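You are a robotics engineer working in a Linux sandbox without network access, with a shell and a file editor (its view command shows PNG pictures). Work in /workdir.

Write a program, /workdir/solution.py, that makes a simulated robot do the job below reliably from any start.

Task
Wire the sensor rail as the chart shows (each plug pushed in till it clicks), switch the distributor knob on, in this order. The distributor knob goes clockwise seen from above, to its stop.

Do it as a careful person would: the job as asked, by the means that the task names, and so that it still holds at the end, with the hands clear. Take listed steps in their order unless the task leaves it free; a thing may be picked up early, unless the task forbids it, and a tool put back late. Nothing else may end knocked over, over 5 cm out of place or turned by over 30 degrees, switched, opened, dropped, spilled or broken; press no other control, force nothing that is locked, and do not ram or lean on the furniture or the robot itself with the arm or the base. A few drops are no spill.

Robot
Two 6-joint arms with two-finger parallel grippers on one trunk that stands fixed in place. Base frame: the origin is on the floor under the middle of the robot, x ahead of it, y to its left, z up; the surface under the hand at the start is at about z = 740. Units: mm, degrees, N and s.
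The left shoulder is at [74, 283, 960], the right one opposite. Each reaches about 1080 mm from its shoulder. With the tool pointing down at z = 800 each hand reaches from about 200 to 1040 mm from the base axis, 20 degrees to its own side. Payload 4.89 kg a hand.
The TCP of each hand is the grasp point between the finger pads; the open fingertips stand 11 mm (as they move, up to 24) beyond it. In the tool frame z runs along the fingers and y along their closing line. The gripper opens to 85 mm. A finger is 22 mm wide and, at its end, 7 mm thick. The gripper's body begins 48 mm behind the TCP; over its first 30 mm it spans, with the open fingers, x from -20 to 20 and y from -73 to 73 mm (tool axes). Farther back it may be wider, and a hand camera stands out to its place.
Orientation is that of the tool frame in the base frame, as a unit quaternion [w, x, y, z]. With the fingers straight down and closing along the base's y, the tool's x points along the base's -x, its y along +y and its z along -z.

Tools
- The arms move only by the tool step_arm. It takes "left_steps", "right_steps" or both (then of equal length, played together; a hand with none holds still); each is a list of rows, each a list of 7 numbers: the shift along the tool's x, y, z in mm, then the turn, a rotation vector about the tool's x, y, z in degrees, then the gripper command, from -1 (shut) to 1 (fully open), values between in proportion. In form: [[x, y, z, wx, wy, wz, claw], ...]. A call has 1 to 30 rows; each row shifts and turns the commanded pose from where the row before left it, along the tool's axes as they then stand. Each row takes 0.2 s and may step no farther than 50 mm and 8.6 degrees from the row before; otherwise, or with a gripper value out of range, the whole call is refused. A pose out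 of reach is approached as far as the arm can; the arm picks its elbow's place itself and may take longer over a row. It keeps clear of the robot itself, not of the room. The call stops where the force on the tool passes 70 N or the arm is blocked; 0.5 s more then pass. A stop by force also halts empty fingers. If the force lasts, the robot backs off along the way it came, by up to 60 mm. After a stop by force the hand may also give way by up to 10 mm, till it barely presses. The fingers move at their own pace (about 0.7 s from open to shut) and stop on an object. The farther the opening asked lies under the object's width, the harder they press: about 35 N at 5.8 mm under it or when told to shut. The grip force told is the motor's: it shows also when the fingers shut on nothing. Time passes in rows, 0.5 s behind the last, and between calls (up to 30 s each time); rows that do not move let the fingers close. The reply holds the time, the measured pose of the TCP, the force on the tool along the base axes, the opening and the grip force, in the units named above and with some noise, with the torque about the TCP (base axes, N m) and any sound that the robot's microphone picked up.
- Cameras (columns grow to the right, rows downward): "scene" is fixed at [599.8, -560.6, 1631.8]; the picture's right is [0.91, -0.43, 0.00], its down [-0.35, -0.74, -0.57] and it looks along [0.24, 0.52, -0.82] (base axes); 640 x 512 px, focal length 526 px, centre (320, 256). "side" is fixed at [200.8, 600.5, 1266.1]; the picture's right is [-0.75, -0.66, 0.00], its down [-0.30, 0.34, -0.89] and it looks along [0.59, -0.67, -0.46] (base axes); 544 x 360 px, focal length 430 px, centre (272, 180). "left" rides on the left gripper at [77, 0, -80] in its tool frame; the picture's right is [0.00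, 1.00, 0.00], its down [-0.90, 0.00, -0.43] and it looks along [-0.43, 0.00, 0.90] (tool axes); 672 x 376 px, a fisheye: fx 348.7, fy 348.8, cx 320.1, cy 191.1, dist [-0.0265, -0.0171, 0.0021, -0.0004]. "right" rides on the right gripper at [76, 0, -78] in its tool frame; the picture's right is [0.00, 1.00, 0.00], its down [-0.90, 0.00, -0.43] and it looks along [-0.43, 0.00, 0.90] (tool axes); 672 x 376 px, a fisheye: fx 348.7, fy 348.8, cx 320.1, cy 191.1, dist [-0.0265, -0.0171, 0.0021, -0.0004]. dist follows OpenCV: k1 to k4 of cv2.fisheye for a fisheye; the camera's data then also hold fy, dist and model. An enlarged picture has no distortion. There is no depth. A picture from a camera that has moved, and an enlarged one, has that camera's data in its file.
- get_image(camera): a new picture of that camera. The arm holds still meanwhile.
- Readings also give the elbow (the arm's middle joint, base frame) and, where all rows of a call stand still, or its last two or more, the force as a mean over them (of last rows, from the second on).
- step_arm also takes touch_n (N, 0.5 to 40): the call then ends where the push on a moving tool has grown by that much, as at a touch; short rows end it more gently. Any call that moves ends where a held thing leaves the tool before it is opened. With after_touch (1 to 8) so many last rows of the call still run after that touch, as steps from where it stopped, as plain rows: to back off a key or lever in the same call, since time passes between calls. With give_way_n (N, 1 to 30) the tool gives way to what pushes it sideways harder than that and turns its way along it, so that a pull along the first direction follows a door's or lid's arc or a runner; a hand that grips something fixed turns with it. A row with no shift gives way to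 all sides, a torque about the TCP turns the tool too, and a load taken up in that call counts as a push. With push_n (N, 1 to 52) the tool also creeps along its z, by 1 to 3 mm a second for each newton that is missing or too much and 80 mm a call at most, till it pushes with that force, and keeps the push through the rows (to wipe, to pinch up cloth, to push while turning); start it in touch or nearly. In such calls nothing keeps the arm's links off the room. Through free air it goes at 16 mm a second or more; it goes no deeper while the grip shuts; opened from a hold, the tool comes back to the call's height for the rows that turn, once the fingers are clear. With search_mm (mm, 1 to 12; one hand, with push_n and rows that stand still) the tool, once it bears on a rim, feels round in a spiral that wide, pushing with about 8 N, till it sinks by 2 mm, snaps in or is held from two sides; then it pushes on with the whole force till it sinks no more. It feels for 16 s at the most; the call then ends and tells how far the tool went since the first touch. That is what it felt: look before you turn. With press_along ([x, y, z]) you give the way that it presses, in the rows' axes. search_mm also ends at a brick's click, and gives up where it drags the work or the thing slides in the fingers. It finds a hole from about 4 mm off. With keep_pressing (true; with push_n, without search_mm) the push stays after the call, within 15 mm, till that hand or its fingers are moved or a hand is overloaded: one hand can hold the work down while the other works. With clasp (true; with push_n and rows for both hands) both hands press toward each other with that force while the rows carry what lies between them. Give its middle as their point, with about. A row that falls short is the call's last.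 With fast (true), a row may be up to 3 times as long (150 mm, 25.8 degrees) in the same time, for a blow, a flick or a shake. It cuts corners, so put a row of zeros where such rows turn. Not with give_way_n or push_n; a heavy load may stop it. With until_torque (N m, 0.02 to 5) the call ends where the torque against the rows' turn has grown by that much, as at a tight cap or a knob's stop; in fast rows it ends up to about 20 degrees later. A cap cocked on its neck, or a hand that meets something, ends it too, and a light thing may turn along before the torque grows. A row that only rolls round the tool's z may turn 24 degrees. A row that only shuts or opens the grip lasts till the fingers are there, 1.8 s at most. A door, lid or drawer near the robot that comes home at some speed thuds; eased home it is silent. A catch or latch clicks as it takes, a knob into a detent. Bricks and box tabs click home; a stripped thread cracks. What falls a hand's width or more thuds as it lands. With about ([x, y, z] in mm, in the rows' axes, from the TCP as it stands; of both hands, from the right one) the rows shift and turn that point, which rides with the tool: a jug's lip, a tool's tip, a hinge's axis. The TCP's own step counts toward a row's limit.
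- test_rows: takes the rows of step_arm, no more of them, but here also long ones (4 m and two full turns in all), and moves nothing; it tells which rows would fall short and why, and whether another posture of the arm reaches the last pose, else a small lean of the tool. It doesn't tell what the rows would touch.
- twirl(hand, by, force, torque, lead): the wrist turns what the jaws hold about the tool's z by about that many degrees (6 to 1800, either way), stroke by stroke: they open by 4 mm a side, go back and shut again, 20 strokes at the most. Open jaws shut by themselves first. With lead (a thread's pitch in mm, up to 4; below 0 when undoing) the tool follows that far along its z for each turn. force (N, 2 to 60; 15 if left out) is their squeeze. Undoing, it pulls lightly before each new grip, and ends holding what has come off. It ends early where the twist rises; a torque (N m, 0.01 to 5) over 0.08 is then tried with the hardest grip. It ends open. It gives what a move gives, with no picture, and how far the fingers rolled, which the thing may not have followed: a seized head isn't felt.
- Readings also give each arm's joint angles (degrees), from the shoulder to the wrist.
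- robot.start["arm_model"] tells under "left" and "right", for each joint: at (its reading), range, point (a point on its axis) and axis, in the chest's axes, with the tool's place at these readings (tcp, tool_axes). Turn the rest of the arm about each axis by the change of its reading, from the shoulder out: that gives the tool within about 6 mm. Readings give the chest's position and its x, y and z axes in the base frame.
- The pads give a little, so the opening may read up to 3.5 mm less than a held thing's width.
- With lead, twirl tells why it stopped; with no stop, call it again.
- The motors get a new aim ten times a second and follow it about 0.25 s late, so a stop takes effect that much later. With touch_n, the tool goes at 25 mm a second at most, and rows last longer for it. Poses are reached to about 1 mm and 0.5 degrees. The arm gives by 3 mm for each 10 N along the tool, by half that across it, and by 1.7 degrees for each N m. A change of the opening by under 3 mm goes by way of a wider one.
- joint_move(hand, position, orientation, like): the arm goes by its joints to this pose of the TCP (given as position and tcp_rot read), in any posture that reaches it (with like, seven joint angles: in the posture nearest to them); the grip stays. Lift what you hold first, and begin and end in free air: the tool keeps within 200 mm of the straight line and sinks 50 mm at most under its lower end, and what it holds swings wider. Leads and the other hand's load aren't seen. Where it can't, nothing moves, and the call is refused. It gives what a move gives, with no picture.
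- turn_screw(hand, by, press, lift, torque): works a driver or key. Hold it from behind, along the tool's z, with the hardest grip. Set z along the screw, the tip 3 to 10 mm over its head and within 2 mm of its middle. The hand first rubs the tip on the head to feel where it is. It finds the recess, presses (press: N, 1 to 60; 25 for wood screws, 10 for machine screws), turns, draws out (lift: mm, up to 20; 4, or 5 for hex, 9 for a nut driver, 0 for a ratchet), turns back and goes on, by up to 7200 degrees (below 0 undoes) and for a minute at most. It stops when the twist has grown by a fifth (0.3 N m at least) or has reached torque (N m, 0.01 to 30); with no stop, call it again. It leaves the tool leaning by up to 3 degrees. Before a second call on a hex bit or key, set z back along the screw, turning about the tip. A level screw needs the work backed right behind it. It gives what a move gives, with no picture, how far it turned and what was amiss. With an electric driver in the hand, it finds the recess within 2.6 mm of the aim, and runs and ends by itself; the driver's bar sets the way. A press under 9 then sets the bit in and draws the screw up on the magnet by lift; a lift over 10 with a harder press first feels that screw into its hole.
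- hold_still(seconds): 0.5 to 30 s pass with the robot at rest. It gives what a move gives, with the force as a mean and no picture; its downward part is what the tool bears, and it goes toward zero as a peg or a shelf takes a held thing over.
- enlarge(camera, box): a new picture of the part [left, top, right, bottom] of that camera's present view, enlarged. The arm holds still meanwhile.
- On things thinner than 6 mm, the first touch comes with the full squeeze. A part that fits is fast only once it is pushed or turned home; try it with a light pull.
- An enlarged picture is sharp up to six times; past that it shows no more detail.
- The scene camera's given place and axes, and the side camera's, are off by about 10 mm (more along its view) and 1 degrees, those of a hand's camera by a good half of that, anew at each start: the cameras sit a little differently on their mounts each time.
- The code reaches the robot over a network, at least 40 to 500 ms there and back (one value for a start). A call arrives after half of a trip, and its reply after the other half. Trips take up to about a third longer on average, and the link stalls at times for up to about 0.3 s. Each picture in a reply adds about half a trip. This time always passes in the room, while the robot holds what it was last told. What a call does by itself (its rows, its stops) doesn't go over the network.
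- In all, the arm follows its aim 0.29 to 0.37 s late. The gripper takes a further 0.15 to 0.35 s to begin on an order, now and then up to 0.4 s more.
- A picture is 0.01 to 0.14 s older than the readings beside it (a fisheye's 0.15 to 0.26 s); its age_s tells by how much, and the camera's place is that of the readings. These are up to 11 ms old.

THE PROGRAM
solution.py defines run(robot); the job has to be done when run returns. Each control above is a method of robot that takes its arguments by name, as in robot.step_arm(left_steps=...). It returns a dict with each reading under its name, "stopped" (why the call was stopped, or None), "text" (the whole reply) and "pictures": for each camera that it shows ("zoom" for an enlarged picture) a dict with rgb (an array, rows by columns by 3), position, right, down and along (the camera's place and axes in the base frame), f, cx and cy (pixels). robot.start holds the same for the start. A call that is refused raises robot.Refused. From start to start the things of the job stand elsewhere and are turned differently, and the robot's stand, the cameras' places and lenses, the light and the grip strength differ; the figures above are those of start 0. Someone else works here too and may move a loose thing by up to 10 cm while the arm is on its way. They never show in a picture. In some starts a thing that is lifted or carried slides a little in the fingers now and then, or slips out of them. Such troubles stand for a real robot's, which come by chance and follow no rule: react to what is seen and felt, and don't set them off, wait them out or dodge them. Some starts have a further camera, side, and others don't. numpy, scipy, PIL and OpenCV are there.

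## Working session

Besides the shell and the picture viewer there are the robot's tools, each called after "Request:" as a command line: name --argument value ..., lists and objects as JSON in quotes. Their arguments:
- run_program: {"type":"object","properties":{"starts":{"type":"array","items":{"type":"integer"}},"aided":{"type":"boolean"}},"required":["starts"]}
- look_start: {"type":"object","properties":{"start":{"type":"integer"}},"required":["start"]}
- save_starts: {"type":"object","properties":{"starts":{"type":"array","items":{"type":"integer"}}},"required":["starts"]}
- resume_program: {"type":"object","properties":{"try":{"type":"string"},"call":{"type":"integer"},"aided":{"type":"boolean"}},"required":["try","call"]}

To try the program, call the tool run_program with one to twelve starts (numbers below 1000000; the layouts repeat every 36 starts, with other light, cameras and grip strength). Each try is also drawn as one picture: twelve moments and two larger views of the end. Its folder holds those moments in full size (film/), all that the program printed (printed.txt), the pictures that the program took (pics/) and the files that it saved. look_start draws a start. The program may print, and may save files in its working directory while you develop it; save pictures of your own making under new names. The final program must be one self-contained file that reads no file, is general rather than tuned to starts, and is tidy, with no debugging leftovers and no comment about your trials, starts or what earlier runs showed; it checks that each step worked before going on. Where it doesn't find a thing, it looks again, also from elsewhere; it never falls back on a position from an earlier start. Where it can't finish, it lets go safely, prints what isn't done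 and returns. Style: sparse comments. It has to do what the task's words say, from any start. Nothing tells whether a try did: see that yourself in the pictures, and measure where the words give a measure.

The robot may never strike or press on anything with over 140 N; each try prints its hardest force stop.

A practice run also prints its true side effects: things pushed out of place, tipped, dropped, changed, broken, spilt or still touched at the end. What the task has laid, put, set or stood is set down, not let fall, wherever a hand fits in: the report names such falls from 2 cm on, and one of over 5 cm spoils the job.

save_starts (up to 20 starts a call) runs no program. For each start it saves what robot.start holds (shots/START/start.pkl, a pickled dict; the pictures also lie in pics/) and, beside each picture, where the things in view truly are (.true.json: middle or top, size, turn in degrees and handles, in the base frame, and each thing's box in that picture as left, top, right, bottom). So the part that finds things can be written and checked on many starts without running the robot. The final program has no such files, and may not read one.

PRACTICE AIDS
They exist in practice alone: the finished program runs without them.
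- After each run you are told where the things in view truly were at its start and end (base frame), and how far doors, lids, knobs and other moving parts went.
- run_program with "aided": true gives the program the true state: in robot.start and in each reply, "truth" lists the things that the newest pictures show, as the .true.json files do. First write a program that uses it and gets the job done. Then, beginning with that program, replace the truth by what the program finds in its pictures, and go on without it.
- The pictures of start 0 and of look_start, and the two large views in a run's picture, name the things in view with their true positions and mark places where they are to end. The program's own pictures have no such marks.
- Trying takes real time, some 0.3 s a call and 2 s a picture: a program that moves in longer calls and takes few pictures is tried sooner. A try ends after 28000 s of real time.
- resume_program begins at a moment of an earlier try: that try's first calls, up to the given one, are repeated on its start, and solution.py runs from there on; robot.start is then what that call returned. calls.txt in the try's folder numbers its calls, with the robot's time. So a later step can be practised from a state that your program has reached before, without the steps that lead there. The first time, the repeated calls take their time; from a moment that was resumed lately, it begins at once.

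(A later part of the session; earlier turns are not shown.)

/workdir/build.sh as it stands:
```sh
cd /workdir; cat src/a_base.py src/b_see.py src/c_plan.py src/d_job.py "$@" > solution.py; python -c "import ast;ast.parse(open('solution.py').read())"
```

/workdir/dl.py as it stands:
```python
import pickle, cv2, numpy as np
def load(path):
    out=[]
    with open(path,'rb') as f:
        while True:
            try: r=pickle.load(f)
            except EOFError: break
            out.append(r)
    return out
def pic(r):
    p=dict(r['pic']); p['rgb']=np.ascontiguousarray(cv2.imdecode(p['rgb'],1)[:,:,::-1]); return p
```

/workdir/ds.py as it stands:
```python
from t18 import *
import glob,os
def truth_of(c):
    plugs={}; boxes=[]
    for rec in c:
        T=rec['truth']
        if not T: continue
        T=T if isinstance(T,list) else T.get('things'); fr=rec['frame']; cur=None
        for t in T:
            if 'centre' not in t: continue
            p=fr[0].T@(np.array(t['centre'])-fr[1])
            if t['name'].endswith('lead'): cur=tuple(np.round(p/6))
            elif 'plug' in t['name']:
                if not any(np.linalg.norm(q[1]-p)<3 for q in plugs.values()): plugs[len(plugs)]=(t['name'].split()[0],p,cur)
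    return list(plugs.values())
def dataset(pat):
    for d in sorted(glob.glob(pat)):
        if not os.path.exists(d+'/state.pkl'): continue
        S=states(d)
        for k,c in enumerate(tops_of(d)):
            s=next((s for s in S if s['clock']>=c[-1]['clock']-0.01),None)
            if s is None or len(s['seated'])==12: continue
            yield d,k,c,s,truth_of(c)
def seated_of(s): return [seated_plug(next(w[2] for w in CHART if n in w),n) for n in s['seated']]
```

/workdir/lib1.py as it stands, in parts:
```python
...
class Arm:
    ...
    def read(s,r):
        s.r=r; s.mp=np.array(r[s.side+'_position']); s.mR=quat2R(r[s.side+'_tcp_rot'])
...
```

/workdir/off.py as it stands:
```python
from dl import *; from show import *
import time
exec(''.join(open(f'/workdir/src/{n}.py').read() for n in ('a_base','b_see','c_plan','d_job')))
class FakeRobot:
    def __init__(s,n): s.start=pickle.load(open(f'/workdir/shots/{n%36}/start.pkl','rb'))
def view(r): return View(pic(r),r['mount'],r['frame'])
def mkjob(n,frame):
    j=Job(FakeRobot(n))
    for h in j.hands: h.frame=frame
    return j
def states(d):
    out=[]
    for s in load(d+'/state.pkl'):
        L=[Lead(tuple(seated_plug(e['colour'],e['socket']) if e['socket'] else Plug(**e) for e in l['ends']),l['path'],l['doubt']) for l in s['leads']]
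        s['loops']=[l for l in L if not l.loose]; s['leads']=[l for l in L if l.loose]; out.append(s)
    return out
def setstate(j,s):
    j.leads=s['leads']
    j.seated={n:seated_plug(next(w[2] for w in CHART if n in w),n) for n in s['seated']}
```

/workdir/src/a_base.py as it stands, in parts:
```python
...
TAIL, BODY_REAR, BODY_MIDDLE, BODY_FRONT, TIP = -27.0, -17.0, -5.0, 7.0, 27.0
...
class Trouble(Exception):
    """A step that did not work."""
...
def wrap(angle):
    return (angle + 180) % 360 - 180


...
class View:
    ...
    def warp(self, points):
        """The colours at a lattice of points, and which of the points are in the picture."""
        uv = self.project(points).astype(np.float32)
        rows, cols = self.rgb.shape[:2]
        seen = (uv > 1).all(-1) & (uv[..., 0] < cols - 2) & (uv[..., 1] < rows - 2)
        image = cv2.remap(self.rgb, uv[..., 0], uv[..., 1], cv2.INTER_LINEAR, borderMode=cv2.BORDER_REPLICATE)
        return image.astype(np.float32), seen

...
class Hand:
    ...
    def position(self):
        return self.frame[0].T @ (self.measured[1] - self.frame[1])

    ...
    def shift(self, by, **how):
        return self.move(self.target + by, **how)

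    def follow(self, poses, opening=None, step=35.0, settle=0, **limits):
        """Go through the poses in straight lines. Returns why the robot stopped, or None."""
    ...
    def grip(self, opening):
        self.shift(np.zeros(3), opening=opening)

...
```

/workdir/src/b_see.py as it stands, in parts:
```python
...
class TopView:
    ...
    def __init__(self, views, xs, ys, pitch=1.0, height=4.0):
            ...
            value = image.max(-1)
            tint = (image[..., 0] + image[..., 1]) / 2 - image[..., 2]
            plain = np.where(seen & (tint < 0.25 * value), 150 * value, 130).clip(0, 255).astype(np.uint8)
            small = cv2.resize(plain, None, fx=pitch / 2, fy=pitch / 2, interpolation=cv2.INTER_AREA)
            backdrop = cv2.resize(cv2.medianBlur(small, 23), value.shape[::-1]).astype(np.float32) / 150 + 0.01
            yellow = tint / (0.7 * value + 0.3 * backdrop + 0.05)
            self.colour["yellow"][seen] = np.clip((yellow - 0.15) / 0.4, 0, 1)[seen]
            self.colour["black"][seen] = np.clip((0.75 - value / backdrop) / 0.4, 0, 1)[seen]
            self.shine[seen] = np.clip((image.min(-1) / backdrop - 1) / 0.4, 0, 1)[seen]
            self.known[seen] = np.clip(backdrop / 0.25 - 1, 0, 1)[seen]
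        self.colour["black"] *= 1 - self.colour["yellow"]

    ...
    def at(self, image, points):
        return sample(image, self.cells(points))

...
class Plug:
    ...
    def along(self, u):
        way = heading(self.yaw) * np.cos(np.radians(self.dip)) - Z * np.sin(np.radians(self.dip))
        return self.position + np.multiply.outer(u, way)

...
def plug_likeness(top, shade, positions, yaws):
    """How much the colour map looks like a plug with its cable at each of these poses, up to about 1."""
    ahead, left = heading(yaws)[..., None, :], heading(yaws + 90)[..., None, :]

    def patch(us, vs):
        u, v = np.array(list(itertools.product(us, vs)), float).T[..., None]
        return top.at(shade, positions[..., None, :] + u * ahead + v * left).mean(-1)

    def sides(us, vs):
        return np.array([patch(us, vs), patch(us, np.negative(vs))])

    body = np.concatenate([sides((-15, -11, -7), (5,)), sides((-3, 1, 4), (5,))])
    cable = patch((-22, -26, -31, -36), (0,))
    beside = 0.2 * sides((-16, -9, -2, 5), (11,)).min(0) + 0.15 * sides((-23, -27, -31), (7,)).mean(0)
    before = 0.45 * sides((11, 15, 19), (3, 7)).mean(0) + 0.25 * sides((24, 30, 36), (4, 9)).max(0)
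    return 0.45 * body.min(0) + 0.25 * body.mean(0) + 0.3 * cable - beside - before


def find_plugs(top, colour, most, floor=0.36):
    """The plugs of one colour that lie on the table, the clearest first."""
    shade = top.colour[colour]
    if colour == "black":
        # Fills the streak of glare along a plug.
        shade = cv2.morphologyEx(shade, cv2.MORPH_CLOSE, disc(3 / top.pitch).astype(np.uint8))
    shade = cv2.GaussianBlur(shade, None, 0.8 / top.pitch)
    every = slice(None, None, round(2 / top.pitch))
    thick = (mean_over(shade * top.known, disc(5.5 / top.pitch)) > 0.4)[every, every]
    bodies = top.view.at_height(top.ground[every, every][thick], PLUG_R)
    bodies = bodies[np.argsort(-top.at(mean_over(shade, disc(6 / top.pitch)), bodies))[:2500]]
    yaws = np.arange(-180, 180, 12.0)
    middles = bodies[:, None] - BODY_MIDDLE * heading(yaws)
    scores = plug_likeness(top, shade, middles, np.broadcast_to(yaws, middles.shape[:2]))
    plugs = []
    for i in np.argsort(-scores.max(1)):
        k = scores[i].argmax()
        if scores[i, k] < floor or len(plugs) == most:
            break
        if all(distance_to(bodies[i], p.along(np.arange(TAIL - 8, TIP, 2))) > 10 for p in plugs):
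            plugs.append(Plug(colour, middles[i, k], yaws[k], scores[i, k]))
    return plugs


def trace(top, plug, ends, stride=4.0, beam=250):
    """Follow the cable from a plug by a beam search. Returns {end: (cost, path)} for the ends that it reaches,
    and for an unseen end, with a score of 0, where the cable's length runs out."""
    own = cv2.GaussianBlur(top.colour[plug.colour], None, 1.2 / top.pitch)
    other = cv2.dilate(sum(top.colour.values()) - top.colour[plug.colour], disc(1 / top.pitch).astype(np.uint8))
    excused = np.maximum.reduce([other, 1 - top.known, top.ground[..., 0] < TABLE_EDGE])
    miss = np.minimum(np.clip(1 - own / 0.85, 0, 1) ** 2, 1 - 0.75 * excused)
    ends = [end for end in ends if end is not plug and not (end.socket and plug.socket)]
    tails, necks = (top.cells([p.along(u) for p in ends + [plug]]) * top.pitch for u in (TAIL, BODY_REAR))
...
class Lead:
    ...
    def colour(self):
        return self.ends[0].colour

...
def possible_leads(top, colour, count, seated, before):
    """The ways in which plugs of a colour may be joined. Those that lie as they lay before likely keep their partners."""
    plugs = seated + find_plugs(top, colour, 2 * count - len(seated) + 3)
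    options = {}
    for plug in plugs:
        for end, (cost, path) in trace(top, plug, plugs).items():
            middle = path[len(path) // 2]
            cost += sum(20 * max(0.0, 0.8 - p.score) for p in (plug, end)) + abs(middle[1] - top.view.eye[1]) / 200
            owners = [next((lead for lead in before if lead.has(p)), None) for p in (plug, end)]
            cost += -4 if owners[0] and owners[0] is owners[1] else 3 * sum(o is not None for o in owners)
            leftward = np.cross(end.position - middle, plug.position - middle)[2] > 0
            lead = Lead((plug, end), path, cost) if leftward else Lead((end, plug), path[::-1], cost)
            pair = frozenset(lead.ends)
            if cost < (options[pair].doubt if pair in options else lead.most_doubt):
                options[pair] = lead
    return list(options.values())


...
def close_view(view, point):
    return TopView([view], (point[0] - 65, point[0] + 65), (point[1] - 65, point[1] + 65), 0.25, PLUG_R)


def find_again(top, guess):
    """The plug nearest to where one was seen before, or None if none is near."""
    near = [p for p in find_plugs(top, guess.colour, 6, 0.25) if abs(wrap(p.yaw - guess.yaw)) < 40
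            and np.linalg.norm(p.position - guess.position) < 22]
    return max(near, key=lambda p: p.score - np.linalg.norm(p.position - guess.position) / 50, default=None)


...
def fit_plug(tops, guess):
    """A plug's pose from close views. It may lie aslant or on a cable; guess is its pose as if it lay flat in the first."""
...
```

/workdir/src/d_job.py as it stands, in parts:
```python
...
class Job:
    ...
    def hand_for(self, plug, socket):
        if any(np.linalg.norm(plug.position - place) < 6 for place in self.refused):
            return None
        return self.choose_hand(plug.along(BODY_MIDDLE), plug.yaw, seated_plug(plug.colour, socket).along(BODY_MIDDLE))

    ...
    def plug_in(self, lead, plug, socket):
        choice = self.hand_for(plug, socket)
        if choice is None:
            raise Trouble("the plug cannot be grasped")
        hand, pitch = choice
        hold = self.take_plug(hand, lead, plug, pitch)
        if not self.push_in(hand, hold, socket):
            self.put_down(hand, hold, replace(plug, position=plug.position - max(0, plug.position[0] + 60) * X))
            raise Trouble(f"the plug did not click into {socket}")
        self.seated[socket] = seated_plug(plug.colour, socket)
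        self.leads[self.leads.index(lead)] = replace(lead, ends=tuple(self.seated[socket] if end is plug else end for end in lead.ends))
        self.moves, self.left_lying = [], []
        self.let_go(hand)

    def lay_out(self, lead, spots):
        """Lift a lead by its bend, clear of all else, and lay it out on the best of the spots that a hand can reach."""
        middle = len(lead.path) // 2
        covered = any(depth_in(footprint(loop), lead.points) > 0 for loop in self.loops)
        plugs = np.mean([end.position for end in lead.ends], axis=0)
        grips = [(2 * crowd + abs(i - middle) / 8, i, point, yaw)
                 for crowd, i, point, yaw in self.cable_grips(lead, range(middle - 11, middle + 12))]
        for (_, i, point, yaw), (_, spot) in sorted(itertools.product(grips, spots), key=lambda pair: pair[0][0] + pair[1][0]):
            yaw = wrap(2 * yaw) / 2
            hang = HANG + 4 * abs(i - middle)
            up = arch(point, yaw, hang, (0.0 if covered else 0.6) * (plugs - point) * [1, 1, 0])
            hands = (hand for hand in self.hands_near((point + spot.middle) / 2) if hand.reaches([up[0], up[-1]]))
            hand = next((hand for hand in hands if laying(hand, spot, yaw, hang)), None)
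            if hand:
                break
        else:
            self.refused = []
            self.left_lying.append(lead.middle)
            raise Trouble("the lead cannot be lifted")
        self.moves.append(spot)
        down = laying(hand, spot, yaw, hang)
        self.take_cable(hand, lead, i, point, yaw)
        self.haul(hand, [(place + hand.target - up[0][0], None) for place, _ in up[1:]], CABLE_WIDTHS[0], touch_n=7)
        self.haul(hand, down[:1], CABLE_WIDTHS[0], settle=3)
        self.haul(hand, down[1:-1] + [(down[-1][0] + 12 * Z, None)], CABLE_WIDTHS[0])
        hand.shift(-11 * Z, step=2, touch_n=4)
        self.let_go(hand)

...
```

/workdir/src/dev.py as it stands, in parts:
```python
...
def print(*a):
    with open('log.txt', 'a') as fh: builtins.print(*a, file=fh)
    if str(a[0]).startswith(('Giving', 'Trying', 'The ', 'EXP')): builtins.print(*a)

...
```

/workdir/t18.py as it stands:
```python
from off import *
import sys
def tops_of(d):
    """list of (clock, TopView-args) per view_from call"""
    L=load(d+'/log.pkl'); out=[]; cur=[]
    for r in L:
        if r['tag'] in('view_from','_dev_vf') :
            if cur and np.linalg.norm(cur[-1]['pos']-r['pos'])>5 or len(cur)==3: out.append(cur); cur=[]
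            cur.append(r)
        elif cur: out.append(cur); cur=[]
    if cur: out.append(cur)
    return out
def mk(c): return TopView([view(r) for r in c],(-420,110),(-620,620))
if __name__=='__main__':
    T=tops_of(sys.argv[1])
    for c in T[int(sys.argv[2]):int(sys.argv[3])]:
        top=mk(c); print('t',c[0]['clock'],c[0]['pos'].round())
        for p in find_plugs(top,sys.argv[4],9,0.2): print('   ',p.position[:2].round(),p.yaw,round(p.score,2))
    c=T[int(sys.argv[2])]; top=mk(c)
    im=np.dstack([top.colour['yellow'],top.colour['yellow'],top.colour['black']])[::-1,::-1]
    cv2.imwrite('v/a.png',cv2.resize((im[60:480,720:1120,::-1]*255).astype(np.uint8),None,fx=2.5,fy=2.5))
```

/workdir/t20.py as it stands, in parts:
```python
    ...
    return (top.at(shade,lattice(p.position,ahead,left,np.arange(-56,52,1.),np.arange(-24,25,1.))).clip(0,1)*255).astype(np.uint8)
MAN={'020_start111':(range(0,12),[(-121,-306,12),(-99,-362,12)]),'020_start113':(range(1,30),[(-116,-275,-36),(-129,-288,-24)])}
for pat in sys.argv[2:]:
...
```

```bash
cd /workdir; cat > t22.py <<'E'
import pickle,numpy as np,cv2
from scipy.optimize import minimize
from scipy.ndimage import rotate
R=[r for f in range(1,5) for r in pickle.load(open(f'v/r{f}.pkl','rb'))]
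y=np.array([r['y']==1 for r in R]); print(len(y),y.sum())
def disc(radius):
    r = np.hypot(*np.mgrid[-int(radius):int(radius) + 1, -int(radius):int(radius) + 1]); return (r<=radius).astype(np.uint8)
def build(cl=3,hi=0.75,span=0.4):
    out=[]
    for r in R:
        b=np.clip((hi-r['R']/127.5)/span,0,1).astype(np.float32)*(1-r['Y']/255)*(r['K']>100)
        out.append(cv2.GaussianBlur(cv2.morphologyEx(b.astype(np.float32),cv2.MORPH_CLOSE,disc(cl)),None,0.8))
    return np.array(out)
SH=np.array([r['S']/255 for r in R],np.float32)
def feats(A,du=0,dv=0):
    def P(us,vs,A=A): return A[:,np.array(us)+56+du][:,:,np.array(vs)+24+dv].mean((1,2))
    def S(us,vs): return np.array([P(us,[s*v for v in vs]) for s in(-1,1)])
    body=np.concatenate([S(us,(5,)) for us in((-15,-11,-7),(-3,1,4))])
    fl=S((-16,-9,-2,5),(11,)); sh=S((-23,-27,-31),(7,)); front=S((11,15,19),(3,7)); far=S((24,30,36),(4,9))
    return dict(bmin=body.min(0),bmean=body.mean(0),flmin=fl.min(0),shmean=sh.mean(0),cable=P((-22,-26,-31,-36),(0,)),cable2=P((-30,-35,-40),(0,)),
      front=front.mean(0),farmax=far.max(0),shine=P((10,13,16),(-3,0,3),SH),shmax=SH[:,65+du:74+du,20+dv:29+dv].max((1,2)))
def rep(s):
    T,Fa=s[y],s[~y]; hard=np.array([r['d'].endswith('111') and r['p'][1]<-280 for r in R])&y
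    print('   true',np.percentile(T,[0,1,2,5,25,50]).round(2),'false',np.percentile(Fa,[50,75,90,99]).round(2),'false>2%true',(Fa>np.percentile(T,2)).sum(),'111:',np.percentile(s[hard],[10,50,90]).round(2))
def fit(A,names,w):
    Fs=[feats(A,du,dv) for du in(-2,0,2) for dv in(-2,-1,0,1,2)]
    XX=np.array([np.column_stack([F[n] for n in names]) for F in Fs]); w=np.array(w,float); rep((XX@w).max(0))
    for it in range(2):
        Xm=np.column_stack([XX[(XX@w).argmax(0),np.arange(len(y))],np.ones(len(y))])
        f=lambda w:(np.where(y,3,1)*np.logaddexp(0,-(2*y-1)*(Xm@w))).sum()+0.3*(w[:-1]**2).sum()
        o=minimize(f,np.zeros(Xm.shape[1])); w=o.x[:-1]
    k=w[:3].sum(); print(round(o.fun),dict(zip(names,(w/k).round(2).tolist())),'thr',round(-o.x[-1]/k,2)); rep((XX@w).max(0)/k)
N=['bmin','bmean','cable','flmin','shmean','front','farmax','shine']; W=[.45,.25,.3,-.2,-.15,-.45,-.25,0]
for cl,hi,span in((3,.75,.4),(4,.8,.35),(5,.8,.3)):
    print(cl,hi,span); A=build(cl,hi,span); fit(A,N,W)
E
python t22.py
```

```text
4305 1242
3 0.75 0.4
   true [-0.02  0.1   0.17  0.28  0.72  0.83] false [0.35 0.37 0.4  0.61] false>2%true 3059 111: [0.09 0.26 0.42]
744 {'bmin': 0.25, 'bmean': 0.87, 'cable': -0.12, 'flmin': -0.16, 'shmean': -0.05, 'front': 0.75, 'farmax': -0.04, 'shine': 0.59} thr 0.65
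   true [0.2  0.38 0.55 0.78 1.01 1.11] false [0.24 0.32 0.47 0.88] false>2%true 179 111: [0.8  0.92 1.1 ]
4 0.8 0.35
   true [0.04 0.21 0.31 0.43 0.78 0.86] false [0.36 0.39 0.46 0.71] false>2%true 2942 111: [0.19 0.42 0.56]
603 {'bmin': 0.24, 'bmean': 0.8, 'cable': -0.04, 'flmin': -0.08, 'shmean': -0.17, 'front': 0.71, 'farmax': -0.08, 'shine': 0.6} thr 0.76
   true [0.31 0.66 0.78 0.91 1.09 1.2 ] false [0.3  0.39 0.54 0.96] false>2%true 99 111: [0.87 1.07 1.27]
5 0.8 0.3
   true [0.02 0.29 0.4  0.52 0.77 0.85] false [0.37 0.4  0.5  0.74] false>2%true 730 111: [0.24 0.57 0.74]
517 {'bmin': 0.24, 'bmean': 0.8, 'cable': -0.04, 'flmin': -0.23, 'shmean': -0.26, 'front': 0.66, 'farmax': -0.17, 'shine': 0.64} thr 0.81
   true [0.44 0.75 0.86 0.99 1.12 1.24] false [0.31 0.4  0.56 0.97] false>2%true 77 111: [0.89 1.14 1.48]
```

```bash
cd /workdir; python - <<'E'
s=open('t22.py').read()
s=s[:s.index("N=['bmin'")]+'''
N=['bmin','bmean','cable','flmin','shmean','front','farmax','shine']
for cl,hi,span in((3,.75,.4),(4,.78,.35),(5,.8,.3)):
    print(cl,hi,span); A=build(cl,hi,span)
    Fs=[feats(A,du,dv) for du in(-2,0,2) for dv in(-2,-1,0,1,2)]
    XX=np.array([np.column_stack([F[n] for n in N]) for F in Fs])
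    for W in([.45,.25,.3,-.2,-.15,-.45,-.25,.4],[.35,.45,.2,-.2,-.15,-.3,-.2,.4],[.3,.5,.2,-.15,-.15,-.2,-.2,.3]):
        rep((XX@np.array(W)).max(0))
s=(XX@np.array([.35,.45,.2,-.2,-.15,-.3,-.2,.4])).max(0)
def sheet(idx,per=24):
    ims=[]; seen=[]
    for i in idx:
        r=R[i]
        if any(q['d']==r['d'] and np.linalg.norm(q['p']-r['p'])<8 and np.linalg.norm(q['eye']-r['eye'])<60 for q in seen): continue
        seen.append(r)
        a=np.dstack([r['R']*1.5,r['R']*1.5,r['R']*1.5]).clip(0,255).astype(np.uint8)[::-1].copy(); a=cv2.resize(a,None,fx=1.4,fy=1.4)
        cv2.putText(a,'%.2f'%s[i],(2,12),0,0.4,(0,0,255),1); cv2.putText(a,r['d'].split('start')[1]+':%d'%r['n'],(2,145),0,0.35,(255,0,0),1); a[:,-1]=(0,128,0); a[-1]=(0,128,0); ims.append(a)
        if len(ims)==48: break
    return np.vstack([np.hstack(ims[i:i+per]) for i in range(0,len(ims),per)])
o=np.argsort(s)
cv2.imwrite('v/a.png',np.vstack([sheet([i for i in o if y[i]]),sheet([i for i in o[::-1] if not y[i]])]))
'''
open('t22.py','w').write(s)
E
python t22.py
```

```text
4305 1242
3 0.75 0.4
   true [0.18 0.21 0.29 0.48 0.81 0.92] false [0.35 0.39 0.45 0.66] false>2%true 2900 111: [0.26 0.56 0.64]
   true [0.19 0.28 0.31 0.5  0.85 0.94] false [0.32 0.37 0.44 0.67] false>2%true 1571 111: [0.37 0.59 0.7 ]
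   true [0.22 0.3  0.32 0.49 0.85 0.93] false [0.33 0.39 0.44 0.66] false>2%true 1640 111: [0.35 0.53 0.63]
4 0.78 0.35
   true [0.16 0.3  0.38 0.57 0.84 0.94] false [0.37 0.41 0.5  0.72] false>2%true 1415 111: [0.26 0.66 0.76]
   true [0.26 0.36 0.44 0.63 0.88 0.97] false [0.34 0.4  0.49 0.74] false>2%true 496 111: [0.38 0.7  0.83]
   true [0.31 0.36 0.44 0.6  0.89 0.97] false [0.35 0.41 0.49 0.77] false>2%true 533 111: [0.37 0.66 0.77]
5 0.8 0.3
   true [0.1  0.37 0.47 0.64 0.84 0.93] false [0.38 0.42 0.54 0.75] false>2%true 556 111: [0.34 0.78 0.99]
   true [0.26 0.44 0.53 0.72 0.89 0.97] false [0.36 0.41 0.54 0.78] false>2%true 338 111: [0.42 0.83 1.06]
   true [0.37 0.46 0.55 0.73 0.9  0.97] false [0.37 0.43 0.54 0.8 ] false>2%true 297 111: [0.44 0.79 0.99]
```

View /workdir/v/a.png

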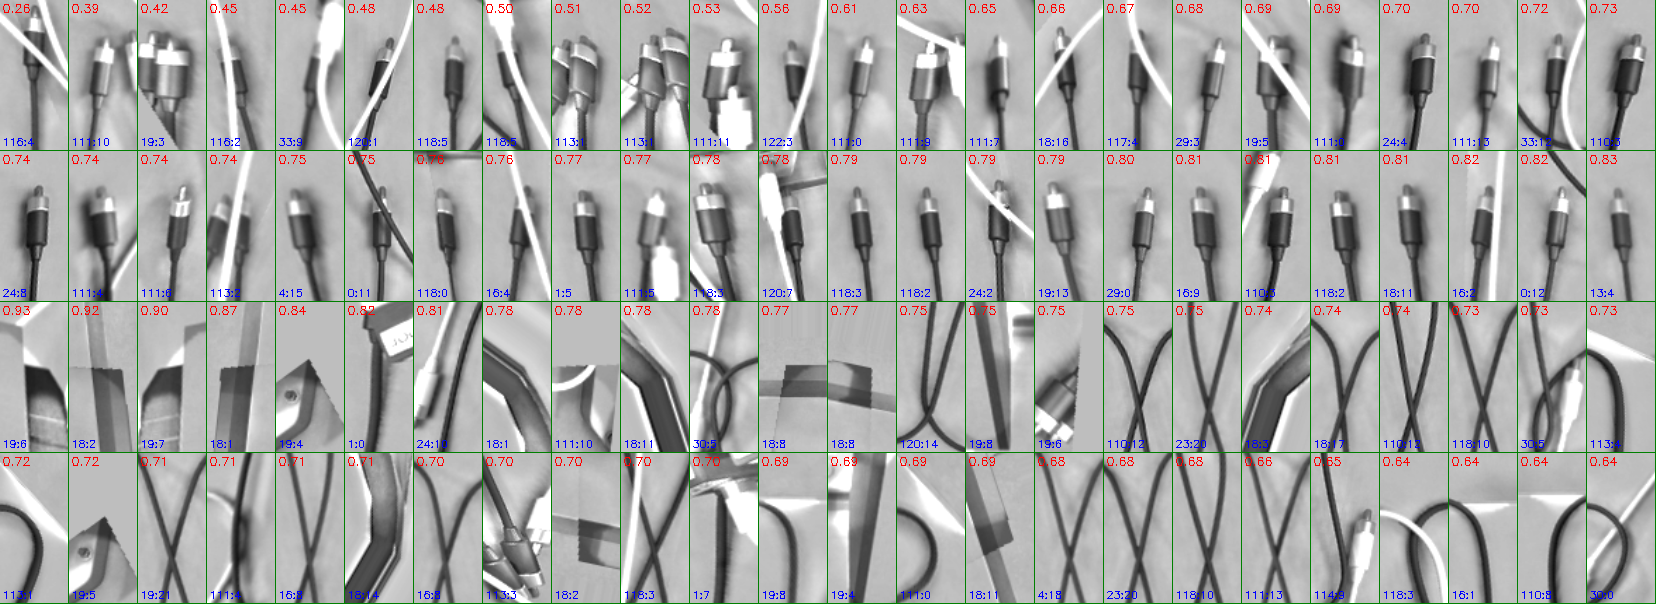

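```bash
cd /workdir; python - <<'E'
def sub(path, a, b):
    s=open(path).read(); assert s.count(a)==1, (s.count(a), a); open(path,'w').write(s.replace(a,b))
B='src/b_see.py'
sub(B,"np.clip((image.min(-1) / backdrop - 1) / 0.4, 0, 1)","np.clip((image.min(-1) / np.maximum(backdrop, 0.9) - 1) / 0.35, 0, 1)")
sub(B,"    def patch(us, vs):","    def patch(us, vs, image=shade):")
sub(B,"        return top.at(shade, positions[","        return top.at(image, positions[")
sub(B,'''    cable = patch((-22, -26, -31, -36), (0,))
''','''    cable, collar = patch((-22, -26, -31, -36), (0,)), patch((10, 13, 16), (-3, 0, 3), top.shine)
''')
sub(B,"    before = 0.45 * sides((11, 15, 19), (3, 7)).mean(0) + 0.25 * sides","    before = 0.35 * sides((11, 15, 19), (3, 7)).mean(0) + 0.25 * sides")
sub(B,"0.45 * body.min(0) + 0.25 * body.mean(0) + 0.3 * cable - beside - before","0.35 * body.min(0) + 0.42 * body.mean(0) + (0.23 + 0.4 * collar) * cable - beside - before")
sub(B,'''        # Fills the streak of glare along a plug.
        shade = cv2.morphologyEx(shade, cv2.MORPH_CLOSE, disc(3 / top.pitch).astype(np.uint8))
''','''        # Glare greys a black plug and draws a bright streak along it.
        shade = np.minimum(1.35 * cv2.morphologyEx(shade, cv2.MORPH_CLOSE, disc(4.5 / top.pitch).astype(np.uint8)), 1)
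''')
sub(B,"> 0.4)[every, every]","> 0.35)[every, every]")
E
export OMP_NUM_THREADS=1; (timeout 570 python t24.py 'runs/020_start11[0-6]' > v/o1.txt 2>&1 &  timeout 570 python t24.py 'runs/020_start11[7-9]' 'runs/020_start12*' > v/o2.txt 2>&1; wait); cut -c1-230 v/o1.txt v/o2.txt | sed 's/020_start//; s/, /,/g' | tr -d "'" | grep -v "^113 [1-9][0-9]"
```

```text
110 4 v1/1 5/5 [black] NEW [] OLD [] [16]
111 0 v1/4 6/6 [] NEW [b8[(-124,-304,1.1),(-102,-361,1.05)]] OLD [] []
111 1 v1/4 6/6 [] NEW [b9[(-124,-304,0.86),(-102,-363,1.03)]] OLD [] []
111 2 v1/4 6/6 [] NEW [b8[(-124,-304,0.89),(-102,-363,1.03)]] OLD [] []
111 3 v1/4 5/5 [] NEW [b9[(-122,-304,0.9),(-100,-363,1.04)]] OLD [] []
111 4 v1/4 5/5 [] NEW [b7[(-124,-306,0.94),(-100,-363,1.08)]] OLD [] []
111 5 v1/4 5/5 [] NEW [b8[(-124,-304,0.89),(-102,-363,1.03)]] OLD [] []
111 6 v1/3 5/5 [] NEW [b10[(-122,-304,0.85),(-100,-364,1.08)]] OLD [b24[(-121,-311,0.45),(-119,-370,0.6)]] []
111 7 v1/4 5/5 [] NEW [b9[(-122,-304,0.87),(-100,-363,1.03)]] OLD [] []
111 8 v1/4 4/4 [] NEW [b9[(-122,-304,0.9),(-100,-363,1.05)]] OLD [] []
111 9 v1/3 4/4 [] NEW [b9[(-122,-306,0.82),(-100,-363,0.99)]] OLD [b21[(-117,-311,0.45),(-119,-370,0.58)]] []
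111 10 v1/4 4/4 [] NEW [b8[(-124,-307,0.81),(-100,-363,1.02)]] OLD [] []
111 11 v1/3 3/3 [] NEW [b6[(-124,-307,0.8),(-100,-363,1.09)]] OLD [b24[(-121,-313,0.45),(-119,-370,0.58)]] []
111 15 v2/2 2/2 [yellow] NEW [] OLD [] [32]
111 16 v2/2 2/2 [yellow] NEW [] OLD [] [28]
113 0 v1/1 6/6 [black] NEW [] OLD [] [16]
113 1 v2/2 6/6 [black] NEW [b18[(-113,-270,0.49),(-156,-291,0.6)]] OLD [b32[(-297,-213,0.54),(-267,-168,0.52)]] [18]
113 3 v2/2 5/5 [black] NEW [b28[(-118,-275,0.92),(-126,-285,0.0)]] OLD [b31[(-297,-213,0.53),(-271,-166,0.5)]] [28]
113 4 v2/2 5/5 [black] NEW [b28[(-118,-275,0.92),(-126,-286,0.0)]] OLD [b33[(-297,-213,0.51),(-267,-168,0.5)]] [28]
113 5 v2/2 4/4 [black] NEW [b18[(-118,-288,0.68),(-156,-289,0.59)]] OLD [b29[(-297,-213,0.52),(-271,-166,0.49)]] [18]
113 6 v2/2 4/4 [black] NEW [b32[(-116,-275,0.92),(-128,-287,0.0)]] OLD [b26[(-297,-213,0.52),(-273,-166,0.5)]] [32]
113 7 v2/2 3/3 [black] NEW [b28[(-116,-275,0.94),(-128,-287,0.0)]] OLD [b30[(-297,-213,0.51),(-271,-166,0.52)]] [28]
113 8 v1/1 3/3 [] NEW [b1[(-118,-275,0.9),(-128,-288,0.79)]] OLD [b39[(-299,-215,0.4),(-272,-171,0.36)]] []
113 9 v1/1 2/3 [black] NEW [] OLD [b38[(-299,-215,0.41),(-270,-171,0.36)]] []
116 2 v1/1 6/6 [] NEW [b7[(-123,-249,0.5),(-121,-360,1.17)]] OLD [b10[(-134,-248,0.42),(-121,-360,0.66)]] []
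116 4 v1/1 5/5 [] NEW [b0[(-131,-251,1.05),(-121,-360,1.14)]] OLD [b22[(-151,-257,0.46),(-121,-360,0.66)]] []
Counter({n: 88,diff: 34,unsure: 16}) [-1.15179833  0.92453552  8.67623852 28.71897844]
117 3 v1/1 5/5 [] NEW [b0[(-84,-293,0.8),(-92,-355,0.92)]] OLD [b25[(-115,-287,0.37),(-92,-355,0.81)]] []
118 5 v1/2 4/4 [] NEW [b4[(-40,-246,0.84),(-49,-291,0.94)]] OLD [b8[(-49,-243,0.64),(-52,-295,0.85)]] []
120 3 v1/1 5/5 [black] NEW [] OLD [] [14]
Counter({n: 88,diff: 2,unsure: 1}) [-0.93837685  0.45246313  6.2702715  11.48305001]
```

```bash
cd /workdir; python - <<'E'
def sub(path, a, b):
    s=open(path).read(); assert s.count(a)==1, (s.count(a), a); open(path,'w').write(s.replace(a,b))
B='src/b_see.py'
s=open(B).read(); i=s.index("    plugs = []\n    for i in np.argsort(-scores.max(1))"); j=s.index("def trace(")
s=s[:i]+'''    plugs = []
    while len(plugs) < most and scores.max(initial=0) > floor:
        i, k = np.unravel_index(scores.argmax(), scores.shape)
        plugs.append(Plug(colour, middles[i, k], yaws[k], scores[i, k]))
        near = cdist(bodies, plugs[-1].along(np.arange(TAIL - 8, TIP, 2))).min(1) < 9
        scores[np.outer(near, np.abs(wrap(yaws - yaws[k])) < 70)] = 0
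        scores[near] -= 0.15
    return plugs


'''+s[j:]
open(B,'w').write(s)
sub(B,"2 * count - len(seated) + 3)","2 * count - len(seated) + 4)")
E
python t18.py runs/020_start113 4 9 black | awk '/^t/{n=0} n++<8' | tr '\n' ' ' | sed 's/ t /\nt /g; s/  */ /g'
```

```text
t 237.8 [-199. 3. 468.] [-119. -275.] -36.0 0.92 [-70. 109.] 0.0 0.8 [-139. -289.] -144.0 0.8 [-74. 48.] 0.0 0.78 [-130. -288.] -24.0 0.65 [-150. -284.] -168.0 0.47 [-297. -225.] 156.0 0.38
t 251.2 [-83. 378. 446.] [-76. 45.] -12.0 0.97 [-70. 107.] -12.0 0.97 [-140. -293.] -144.0 0.71 [-146. -289.] -108.0 0.62 [-118. -268.] -24.0 0.61 [-119. -289.] -72.0 0.56 [-298. -220.] 156.0 0.55
t 310.6 [-199. 4. 469.] [-68. 57.] 48.0 0.95 [-119. -275.] -36.0 0.92 [-137. -289.] -144.0 0.85 [-130. -288.] -24.0 0.68 [ -6. -181.] 0.0 0.58 [-150. -284.] -168.0 0.48 [-129. -264.] 96.0 0.39
t 325.0 [-87. 377. 448.] [-69. 54.] 48.0 1.07 [ -8. -213.] 0.0 0.98 [-119. -289.] -72.0 0.71 [-138. -293.] -144.0 0.71 [ -11. -220.] -96.0 0.59 [-155. -284.] -180.0 0.58 [-298. -220.] 156.0 0.55
t 374.9 [-199. 10. 465.] [-117. -275.] -36.0 0.87 [-137. -289.] -144.0 0.85 [-130. -288.] -24.0 0.66 [ -6. -181.] 0.0 0.58 [-4. 16.] 0.0 0.52 [-150. -283.] -168.0 0.45 [-297. -225.] 156.0 0.37 
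```

```bash
cd /workdir; export OMP_NUM_THREADS=1; (python t24.py 'runs/020_start11[13]' 'runs/018*' > v/o1.txt 2>&1 &  python t24.py 'runs/019*' > v/o2.txt 2>&1; wait) & sleep 20; cat > t26.py <<'E'
from off import *
import sys
d=sys.argv[1]; t0,t1=float(sys.argv[2]),float(sys.argv[3])
R=[r for r in load(d+'/log.pkl') if r['tag']=='hover' and t0<r['clock']<t1]
pt=np.array([float(v) for v in sys.argv[4].split(',')]+[7]); ims=[]
for r in R:
    v=view(r); top=close_view(v,pt); im,_=v.warp(top.ground)
    ims.append(np.vstack([im[::-1,::-1,::-1].astype(np.uint8),np.dstack([top.colour['black'],top.colour['yellow'],top.colour['yellow']+top.shine]).clip(0,1)[::-1,::-1].__mul__(255).astype(np.uint8)]))
cv2.imwrite('v/a.png',np.hstack(ims))
E
python t26.py runs/020_start111 512 545 -116,88
```

```text
(no output)
```

View /workdir/v/a.png

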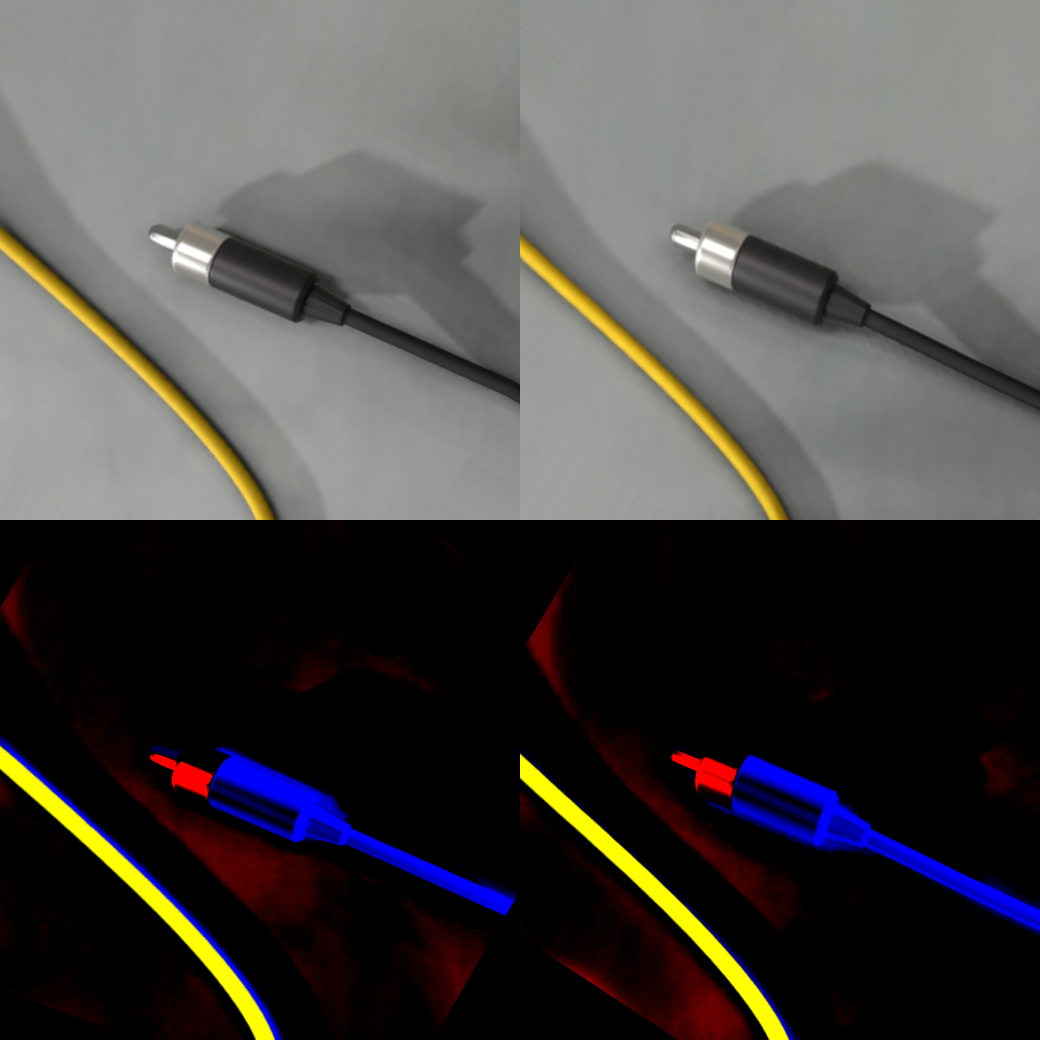

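```bash
cd /workdir; cat > hv.py <<'E'
from ds import *
import re
out=[]
for d in sorted(glob.glob('runs/01[4589]_*')+glob.glob('runs/02*')):
    if not os.path.exists(d+'/log.txt'): continue
    H=[r for r in load(d+'/log.pkl') if r['tag']=='hover']; ev=[]; t=0
    for l in open(d+'/log.txt'):
        m=re.match(r'S\d+ t=(\d+)',l)
        if m:
            t=int(m[1])
            if ev and ev[-1][1] is None: ev[-1][1]=t
        m=re.match(r'plug (\w+) \[(.*)\] (-?\d+)',l)
        if m: ev.append([t,None,m[1],np.array(m[2].split(),float),float(m[3])])
    for t0,t1,col,p,yaw in ev:
        h=[r for r in H if t0-1<r['clock']<(t1 or 1e9)]
        if len(h)>=2:
            tr=[q[1] for q in truth_of(h[:1]) if q[0]==col and np.linalg.norm(q[1]-p)<20]
            out.append(dict(d=d,t=t0,col=col,p=p,yaw=yaw,true=tr[0] if tr else None,h=[{k:v for k,v in r.items() if k!='truth'} for r in h[:2]]))
pickle.dump(out,open('v/hov.pkl','wb')); print(len(out),sum(o['col']=='black' for o in out),sum(o['col']=='black' and o['true'] is not None for o in out))
E
python hv.py; grep -h "  fit" runs/01[4589]*/log.txt runs/02*/log.txt | awk '{print $NF}' | sort -n | head -30 | tr '\n' ' '
```

```text
275 91 52
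0.16 0.38 0.4 0.42 0.44 0.45 0.45 0.46 0.46 0.47 0.47 0.47 0.48 0.48 0.48 0.48 0.48 0.48 0.48 0.49 0.49 0.49 0.49 0.51 0.51 0.51 0.51 0.51 0.51 0.51 
```

```bash
cd /workdir; cat > t27.py <<'E'
from off import *
import sys,copy
O=[o for o in pickle.load(open('v/hov.pkl','rb')) if o['col']==sys.argv[1]]
res=[]
for o in O:
    g=Plug(o['col'],o['p'],o['yaw']); pt=g.along(BODY_MIDDLE)
    tops=[close_view(view(r),pt) for r in o['h']]
    seen=find_again(tops[0],g)
    if seen is None: print(o['d'],o['t'],'not found'); continue
    row=[]
    for var in range(3):
        ts=[copy.copy(t) for t in tops]
        for t in ts:
            b=t.colour['black']
            if var>=1: b=np.maximum(b,cv2.morphologyEx(b,cv2.MORPH_CLOSE,disc(18).astype(np.uint8)))
            if var==2: b=(b+t.colour['black'])/2
            t.colour=dict(t.colour,black=b)
        row.append(fit_plug(ts,seen))
    err=[None if o['true'] is None else np.linalg.norm(p.position-o['true']) for p in row]
    res.append([[p.score for p in row],[np.nan if e is None else e for e in err]])
    if min(p.score for p in row)<0.35 or max(np.linalg.norm(p.position-row[0].position) for p in row)>1.2 or (err[0] is not None and max(err)>2.5):
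        print(o['d'][5:],o['t'],'seen',round(seen.score,2),[(p.position.round(1).tolist(),round(p.yaw),round(p.dip),round(float(p.score),2)) for p in row],None if o['true'] is None else o['true'].round(1),flush=True)
res=np.array(res); print(np.percentile(res[:,0],[0,5,50],axis=0).round(2)); print(np.nanpercentile(res[:,1],[50,90,100],axis=0).round(2))
E
OMP_NUM_THREADS=1 timeout 570 python t27.py black
```

```text
018_start4 1018 seen 1.1 [([-113.5, 187.2, 8.5], 33, 3, 0.4), ([-113.0, 187.6, 7.0], 33, 0, 0.41), ([-113.1, 187.7, 7.0], 33, 0, 0.38)] [-113.2  186.9    7.2]
019_start16 317 seen 1.0 [([-117.5, 15.2, 7.0], 52, 0, 0.47), ([-116.8, 15.3, 5.2], 51, 0, 0.55), ([-116.9, 15.3, 5.4], 52, -1, 0.53)] [-118.    15.9    6.2]
020_start113 325 seen 0.94 [([-70.5, 54.7, 7.0], 51, 0, 0.47), ([-70.0, 54.8, 5.4], 51, -1, 0.56), ([-70.6, 54.7, 7.0], 51, 0, 0.48)] None
[[0.38 0.39 0.38]
 [0.45 0.46 0.46]
 [0.56 0.55 0.55]]
[[0.91 0.88 0.9 ]
 [1.39 1.41 1.4 ]
 [1.61 1.69 1.62]]
```

```bash
cd /workdir; cat runs/01[4-9]*/trace.txt runs/02*/trace.txt | grep -o "stopped.*\|heard.*" | sed 's/[0-9.]\+/N/g' | cut -c1-110 | sort | uniq -c | sort -rn | head -20; grep -h "insert" runs/020*/log.txt | sed 's/.*\[//; s/\].*//' | awk '{print int($1+0.5)}' | sort -n | uniq -c | tr '\n' ' '; echo; cut -c1-200 v/o1.txt v/o2.txt | sed 's/_start/:/; s/, /,/g' | tr -d "'" | grep -v "^020:111"
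```

```text
    232 stopped in row N (right hand): the force on the tool changed by as much as was asked; the commanded pose now l
    223 heard: snap stopped in row N (right hand): the force on the tool changed by as much as was asked; the commande
    144 stopped in row N (left hand): the force on the tool changed by as much as was asked; the commanded pose now li
    105 heard: snap stopped in row N (left hand): the force on the tool changed by as much as was asked; the commanded
     81 stopped in row N (right hand): the force on the tool changed by as much as was asked; the commanded pose now 
     26 heard: click
     23 stopped in row N (left hand): the force on the tool changed by as much as was asked; the commanded pose now l
     14 stopped in row N (right hand): the torque grew by the amount asked; the commanded pose is now the measured one
     12 stopped in row N (left hand): the torque grew by the amount asked; the commanded pose is now the measured one
      2 heard: snap stopped in row N (right hand): it sank and bears again, or is held from two sides; the commanded p
      2 heard: snap
      1 heard: thud, thud
      1 heard: snap stopped in row N (left hand): it sank and bears again, or is held from two sides; the commanded po
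      1 8      21 9      69 10      22 11       1 12 
020:113 0 v1/1 6/6 [black] NEW [] OLD [] [16]
020:113 1 v1/2 6/6 [] NEW [b10[(-118,-275,0.92),(-130,-288,0.64)]] OLD [b32[(-297,-213,0.54),(-267,-168,0.52)]] []
020:113 3 v1/2 5/5 [] NEW [b4[(-118,-275,0.92),(-130,-288,0.65)]] OLD [b31[(-297,-213,0.53),(-271,-166,0.5)]] []
020:113 4 v1/2 5/5 [] NEW [b3[(-118,-275,0.92),(-130,-288,0.68)]] OLD [b33[(-297,-213,0.51),(-267,-168,0.5)]] []
020:113 5 v1/2 4/4 [] NEW [b3[(-116,-275,0.87),(-130,-288,0.66)]] OLD [b29[(-297,-213,0.52),(-271,-166,0.49)]] []
020:113 6 v1/2 4/4 [] NEW [b3[(-116,-275,0.92),(-128,-288,0.64)]] OLD [b26[(-297,-213,0.52),(-273,-166,0.5)]] []
020:113 7 v1/2 3/3 [] NEW [b4[(-116,-275,0.94),(-128,-288,0.65)]] OLD [b30[(-297,-213,0.51),(-271,-166,0.52)]] []
020:113 8 v1/1 3/3 [] NEW [b1[(-118,-275,0.9),(-128,-288,0.79)]] OLD [b39[(-299,-215,0.4),(-272,-171,0.36)]] []
020:113 9 v1/1 3/3 [] NEW [b4[(-116,-275,0.72),(-132,-288,0.68)]] OLD [b38[(-299,-215,0.41),(-270,-171,0.36)]] []
020:113 10 v1/2 3/3 [] NEW [b2[(-118,-275,0.91),(-132,-288,0.7)]] OLD [b30[(-295,-215,0.53),(-267,-168,0.51)]] []
020:113 11 v1/2 3/3 [] NEW [b2[(-118,-273,0.9),(-132,-288,0.69)]] OLD [b29[(-295,-215,0.53),(-267,-168,0.5)]] []
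020:113 12 v1/2 3/3 [] NEW [b0[(-118,-273,0.89),(-130,-288,0.81)]] OLD [b25[(-297,-213,0.53),(-271,-166,0.49)]] []
020:113 13 v1/2 3/3 [] NEW [b0[(-116,-275,0.92),(-134,-288,0.79)]] OLD [b26[(-297,-215,0.53),(-269,-168,0.51)]] []
020:113 14 v1/1 3/3 [] NEW [b3[(-118,-275,0.72),(-132,-288,0.71)]] OLD [b39[(-299,-215,0.39),(-270,-171,0.36)]] []
020:113 15 v1/2 3/3 [] NEW [b2[(-116,-275,0.89),(-132,-288,0.67)]] OLD [b29[(-295,-215,0.54),(-267,-168,0.51)]] []
020:113 16 v1/2 3/3 [] NEW [b0[(-116,-275,0.91),(-130,-288,0.88)]] OLD [b25[(-295,-215,0.56),(-273,-166,0.51)]] []
020:113 17 v1/2 3/3 [] NEW [b1[(-116,-275,0.9),(-130,-288,0.82)]] OLD [b25[(-297,-213,0.54),(-273,-166,0.49)]] []
020:113 18 v1/1 3/3 [] NEW [b0[(-116,-275,0.92),(-130,-288,0.87)]] OLD [b39[(-299,-215,0.39),(-270,-171,0.36)]] []
020:113 19 v1/2 3/3 [] NEW [b0[(-116,-275,0.91),(-130,-288,0.84)]] OLD [b26[(-297,-215,0.51),(-269,-168,0.51)]] []
020:113 20 v1/2 3/3 [] NEW [b0[(-118,-273,0.92),(-130,-288,0.84)]] OLD [b25[(-297,-213,0.52),(-267,-168,0.51)]] []
020:113 21 v1/1 3/3 [] NEW [b3[(-116,-275,0.89),(-132,-288,0.65)]] OLD [b38[(-299,-215,0.41),(-270,-171,0.37)]] []
019:19 4 v1/4 5/5 [] NEW [b4[(-121,-302,1.16),(-119,-362,0.73)],b6[(-119,-375,0.96),(-88,-426,1.0)]] OLD [b23[(-121,-302,0.73),(-119,-375,0.41)]] []
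019:19 5 v1/4 5/5 [] NEW [b2[(-121,-302,1.1),(-119,-362,0.77)],b2[(-119,-375,0.92),(-88,-426,1.04)]] OLD [b17[(-121,-302,0.75),(-119,-375,0.43)]] []
019:19 6 v1/4 4/4 [] NEW [b4[(-121,-302,1.13),(-119,-362,0.72)],b2[(-119,-375,0.99),(-88,-428,0.99)]] OLD [b17[(-121,-302,0.72),(-119,-375,0.39)]] []
019:19 7 v1/4 4/4 [] NEW [b4[(-121,-302,1.14),(-119,-362,0.73)],b2[(-119,-375,0.95),(-88,-428,0.96)]] OLD [b17[(-121,-302,0.73),(-119,-375,0.39)]] []
019:19 8 v1/4 3/3 [] NEW [b10[(-122,-301,1.1),(-120,-363,0.58)],b3[(-120,-375,0.83),(-86,-429,0.79)]] OLD [b22[(-122,-301,0.72),(-120,-377,0.37)]] []
019:19 9 v1/1 3/3 [] NEW [b1[(-119,-375,1.12),(-90,-428,1.02)]] OLD [b21[(-121,-375,0.65),(-104,-432,0.38)]] []
019:19 10 v1/1 3/3 [] NEW [b1[(-119,-375,1.1),(-88,-428,0.98)]] OLD [b15[(-119,-375,0.69),(-106,-432,0.37)]] []
019:19 11 v1/1 2/2 [] NEW [b1[(-119,-375,1.14),(-88,-428,1.02)]] OLD [b13[(-119,-375,0.66),(-104,-432,0.38)]] []
```

```bash
cd /workdir; grep -l thud runs/01[4-9]*/trace.txt runs/02*/trace.txt; python - <<'E'
def sub(path, a, b):
    s=open(path).read(); assert s.count(a)==1, (s.count(a), a); open(path,'w').write(s.replace(a,b))
D='src/d_job.py'
sub(D,"        if any(np.linalg.norm(plug.position - place) < 6 for place in self.refused):","        if not plug.score or any(np.linalg.norm(plug.position - place) < 6 for place in self.refused):")
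sub(D,'''        if choice is None:
            raise Trouble("the plug cannot be grasped")''','''        if choice is None:
            self.refused, self.left_lying = [], []
            raise Trouble("the plug cannot be grasped")''')
sub(D,'''        middle = len(lead.path) // 2
        covered''','''        middle, span = len(lead.path) // 2, min(25, 11 + 3 * max(0, self.setbacks - 4))
        covered''')
sub(D,"range(middle - 11, middle + 12))]","range(middle - span, middle + span + 1))]")
E
cat > src/x_drop.py <<'E'

# practice only: let go of the load at chosen moments, to see the recovery
_haul = Job.haul
_COUNT = {}
def _drop_haul(self, hand, poses, least, **how):
    import sys
    who = sys._getframe(1).f_code.co_name
    kind = (who, len(poses) if who == 'lay_out' else least)
    kind = 'up' if who == 'lay_out' and 'touch_n' in how else 'across' if 'settle' in how else 'down' if who == 'lay_out' else 'plug' if least > 5 else 'cable'
    _COUNT[kind] = _COUNT.get(kind, 0) + 1
    seed = int(abs(self.robot.start['left_position'][0]) * 10)
    hit = kind == 'plug' and _COUNT[kind] in (2 + seed % 3, 8 + seed % 4) or kind == ('up', 'across', 'across')[seed % 3] and _COUNT[kind] == 1 + seed // 3 % 2
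    if hit:
        share = 0.3 + (seed // 7 % 5) / 8
        if kind == 'up': hand.follow(poses[:int(share * len(poses)) + 1], step=20)
        else:
            start = poses[0][0] if kind == 'plug' else hand.target
            hand.follow(([poses[0]] if kind == 'plug' else []) + [(start + share * (poses[-1][0] - start), None)], step=20)
        print('EXP drop', kind, hand.position.round())
        hand.grip(30); hand.shift(15 * Z); hand.grip(0)
        raise Trouble("the lead slipped out of the fingers")
    return _haul(self, hand, poses, least, **how)
Job.haul = _drop_haul
E
./build.sh src/dev.py src/x_drop.py; wait; cut -c1-200 v/o1.txt v/o2.txt | sed 's/_start/:/; s/, /,/g' | tr -d "'" | grep -v "^020:11\|^019:19"
```

```text
runs/014_start18/trace.txt
```

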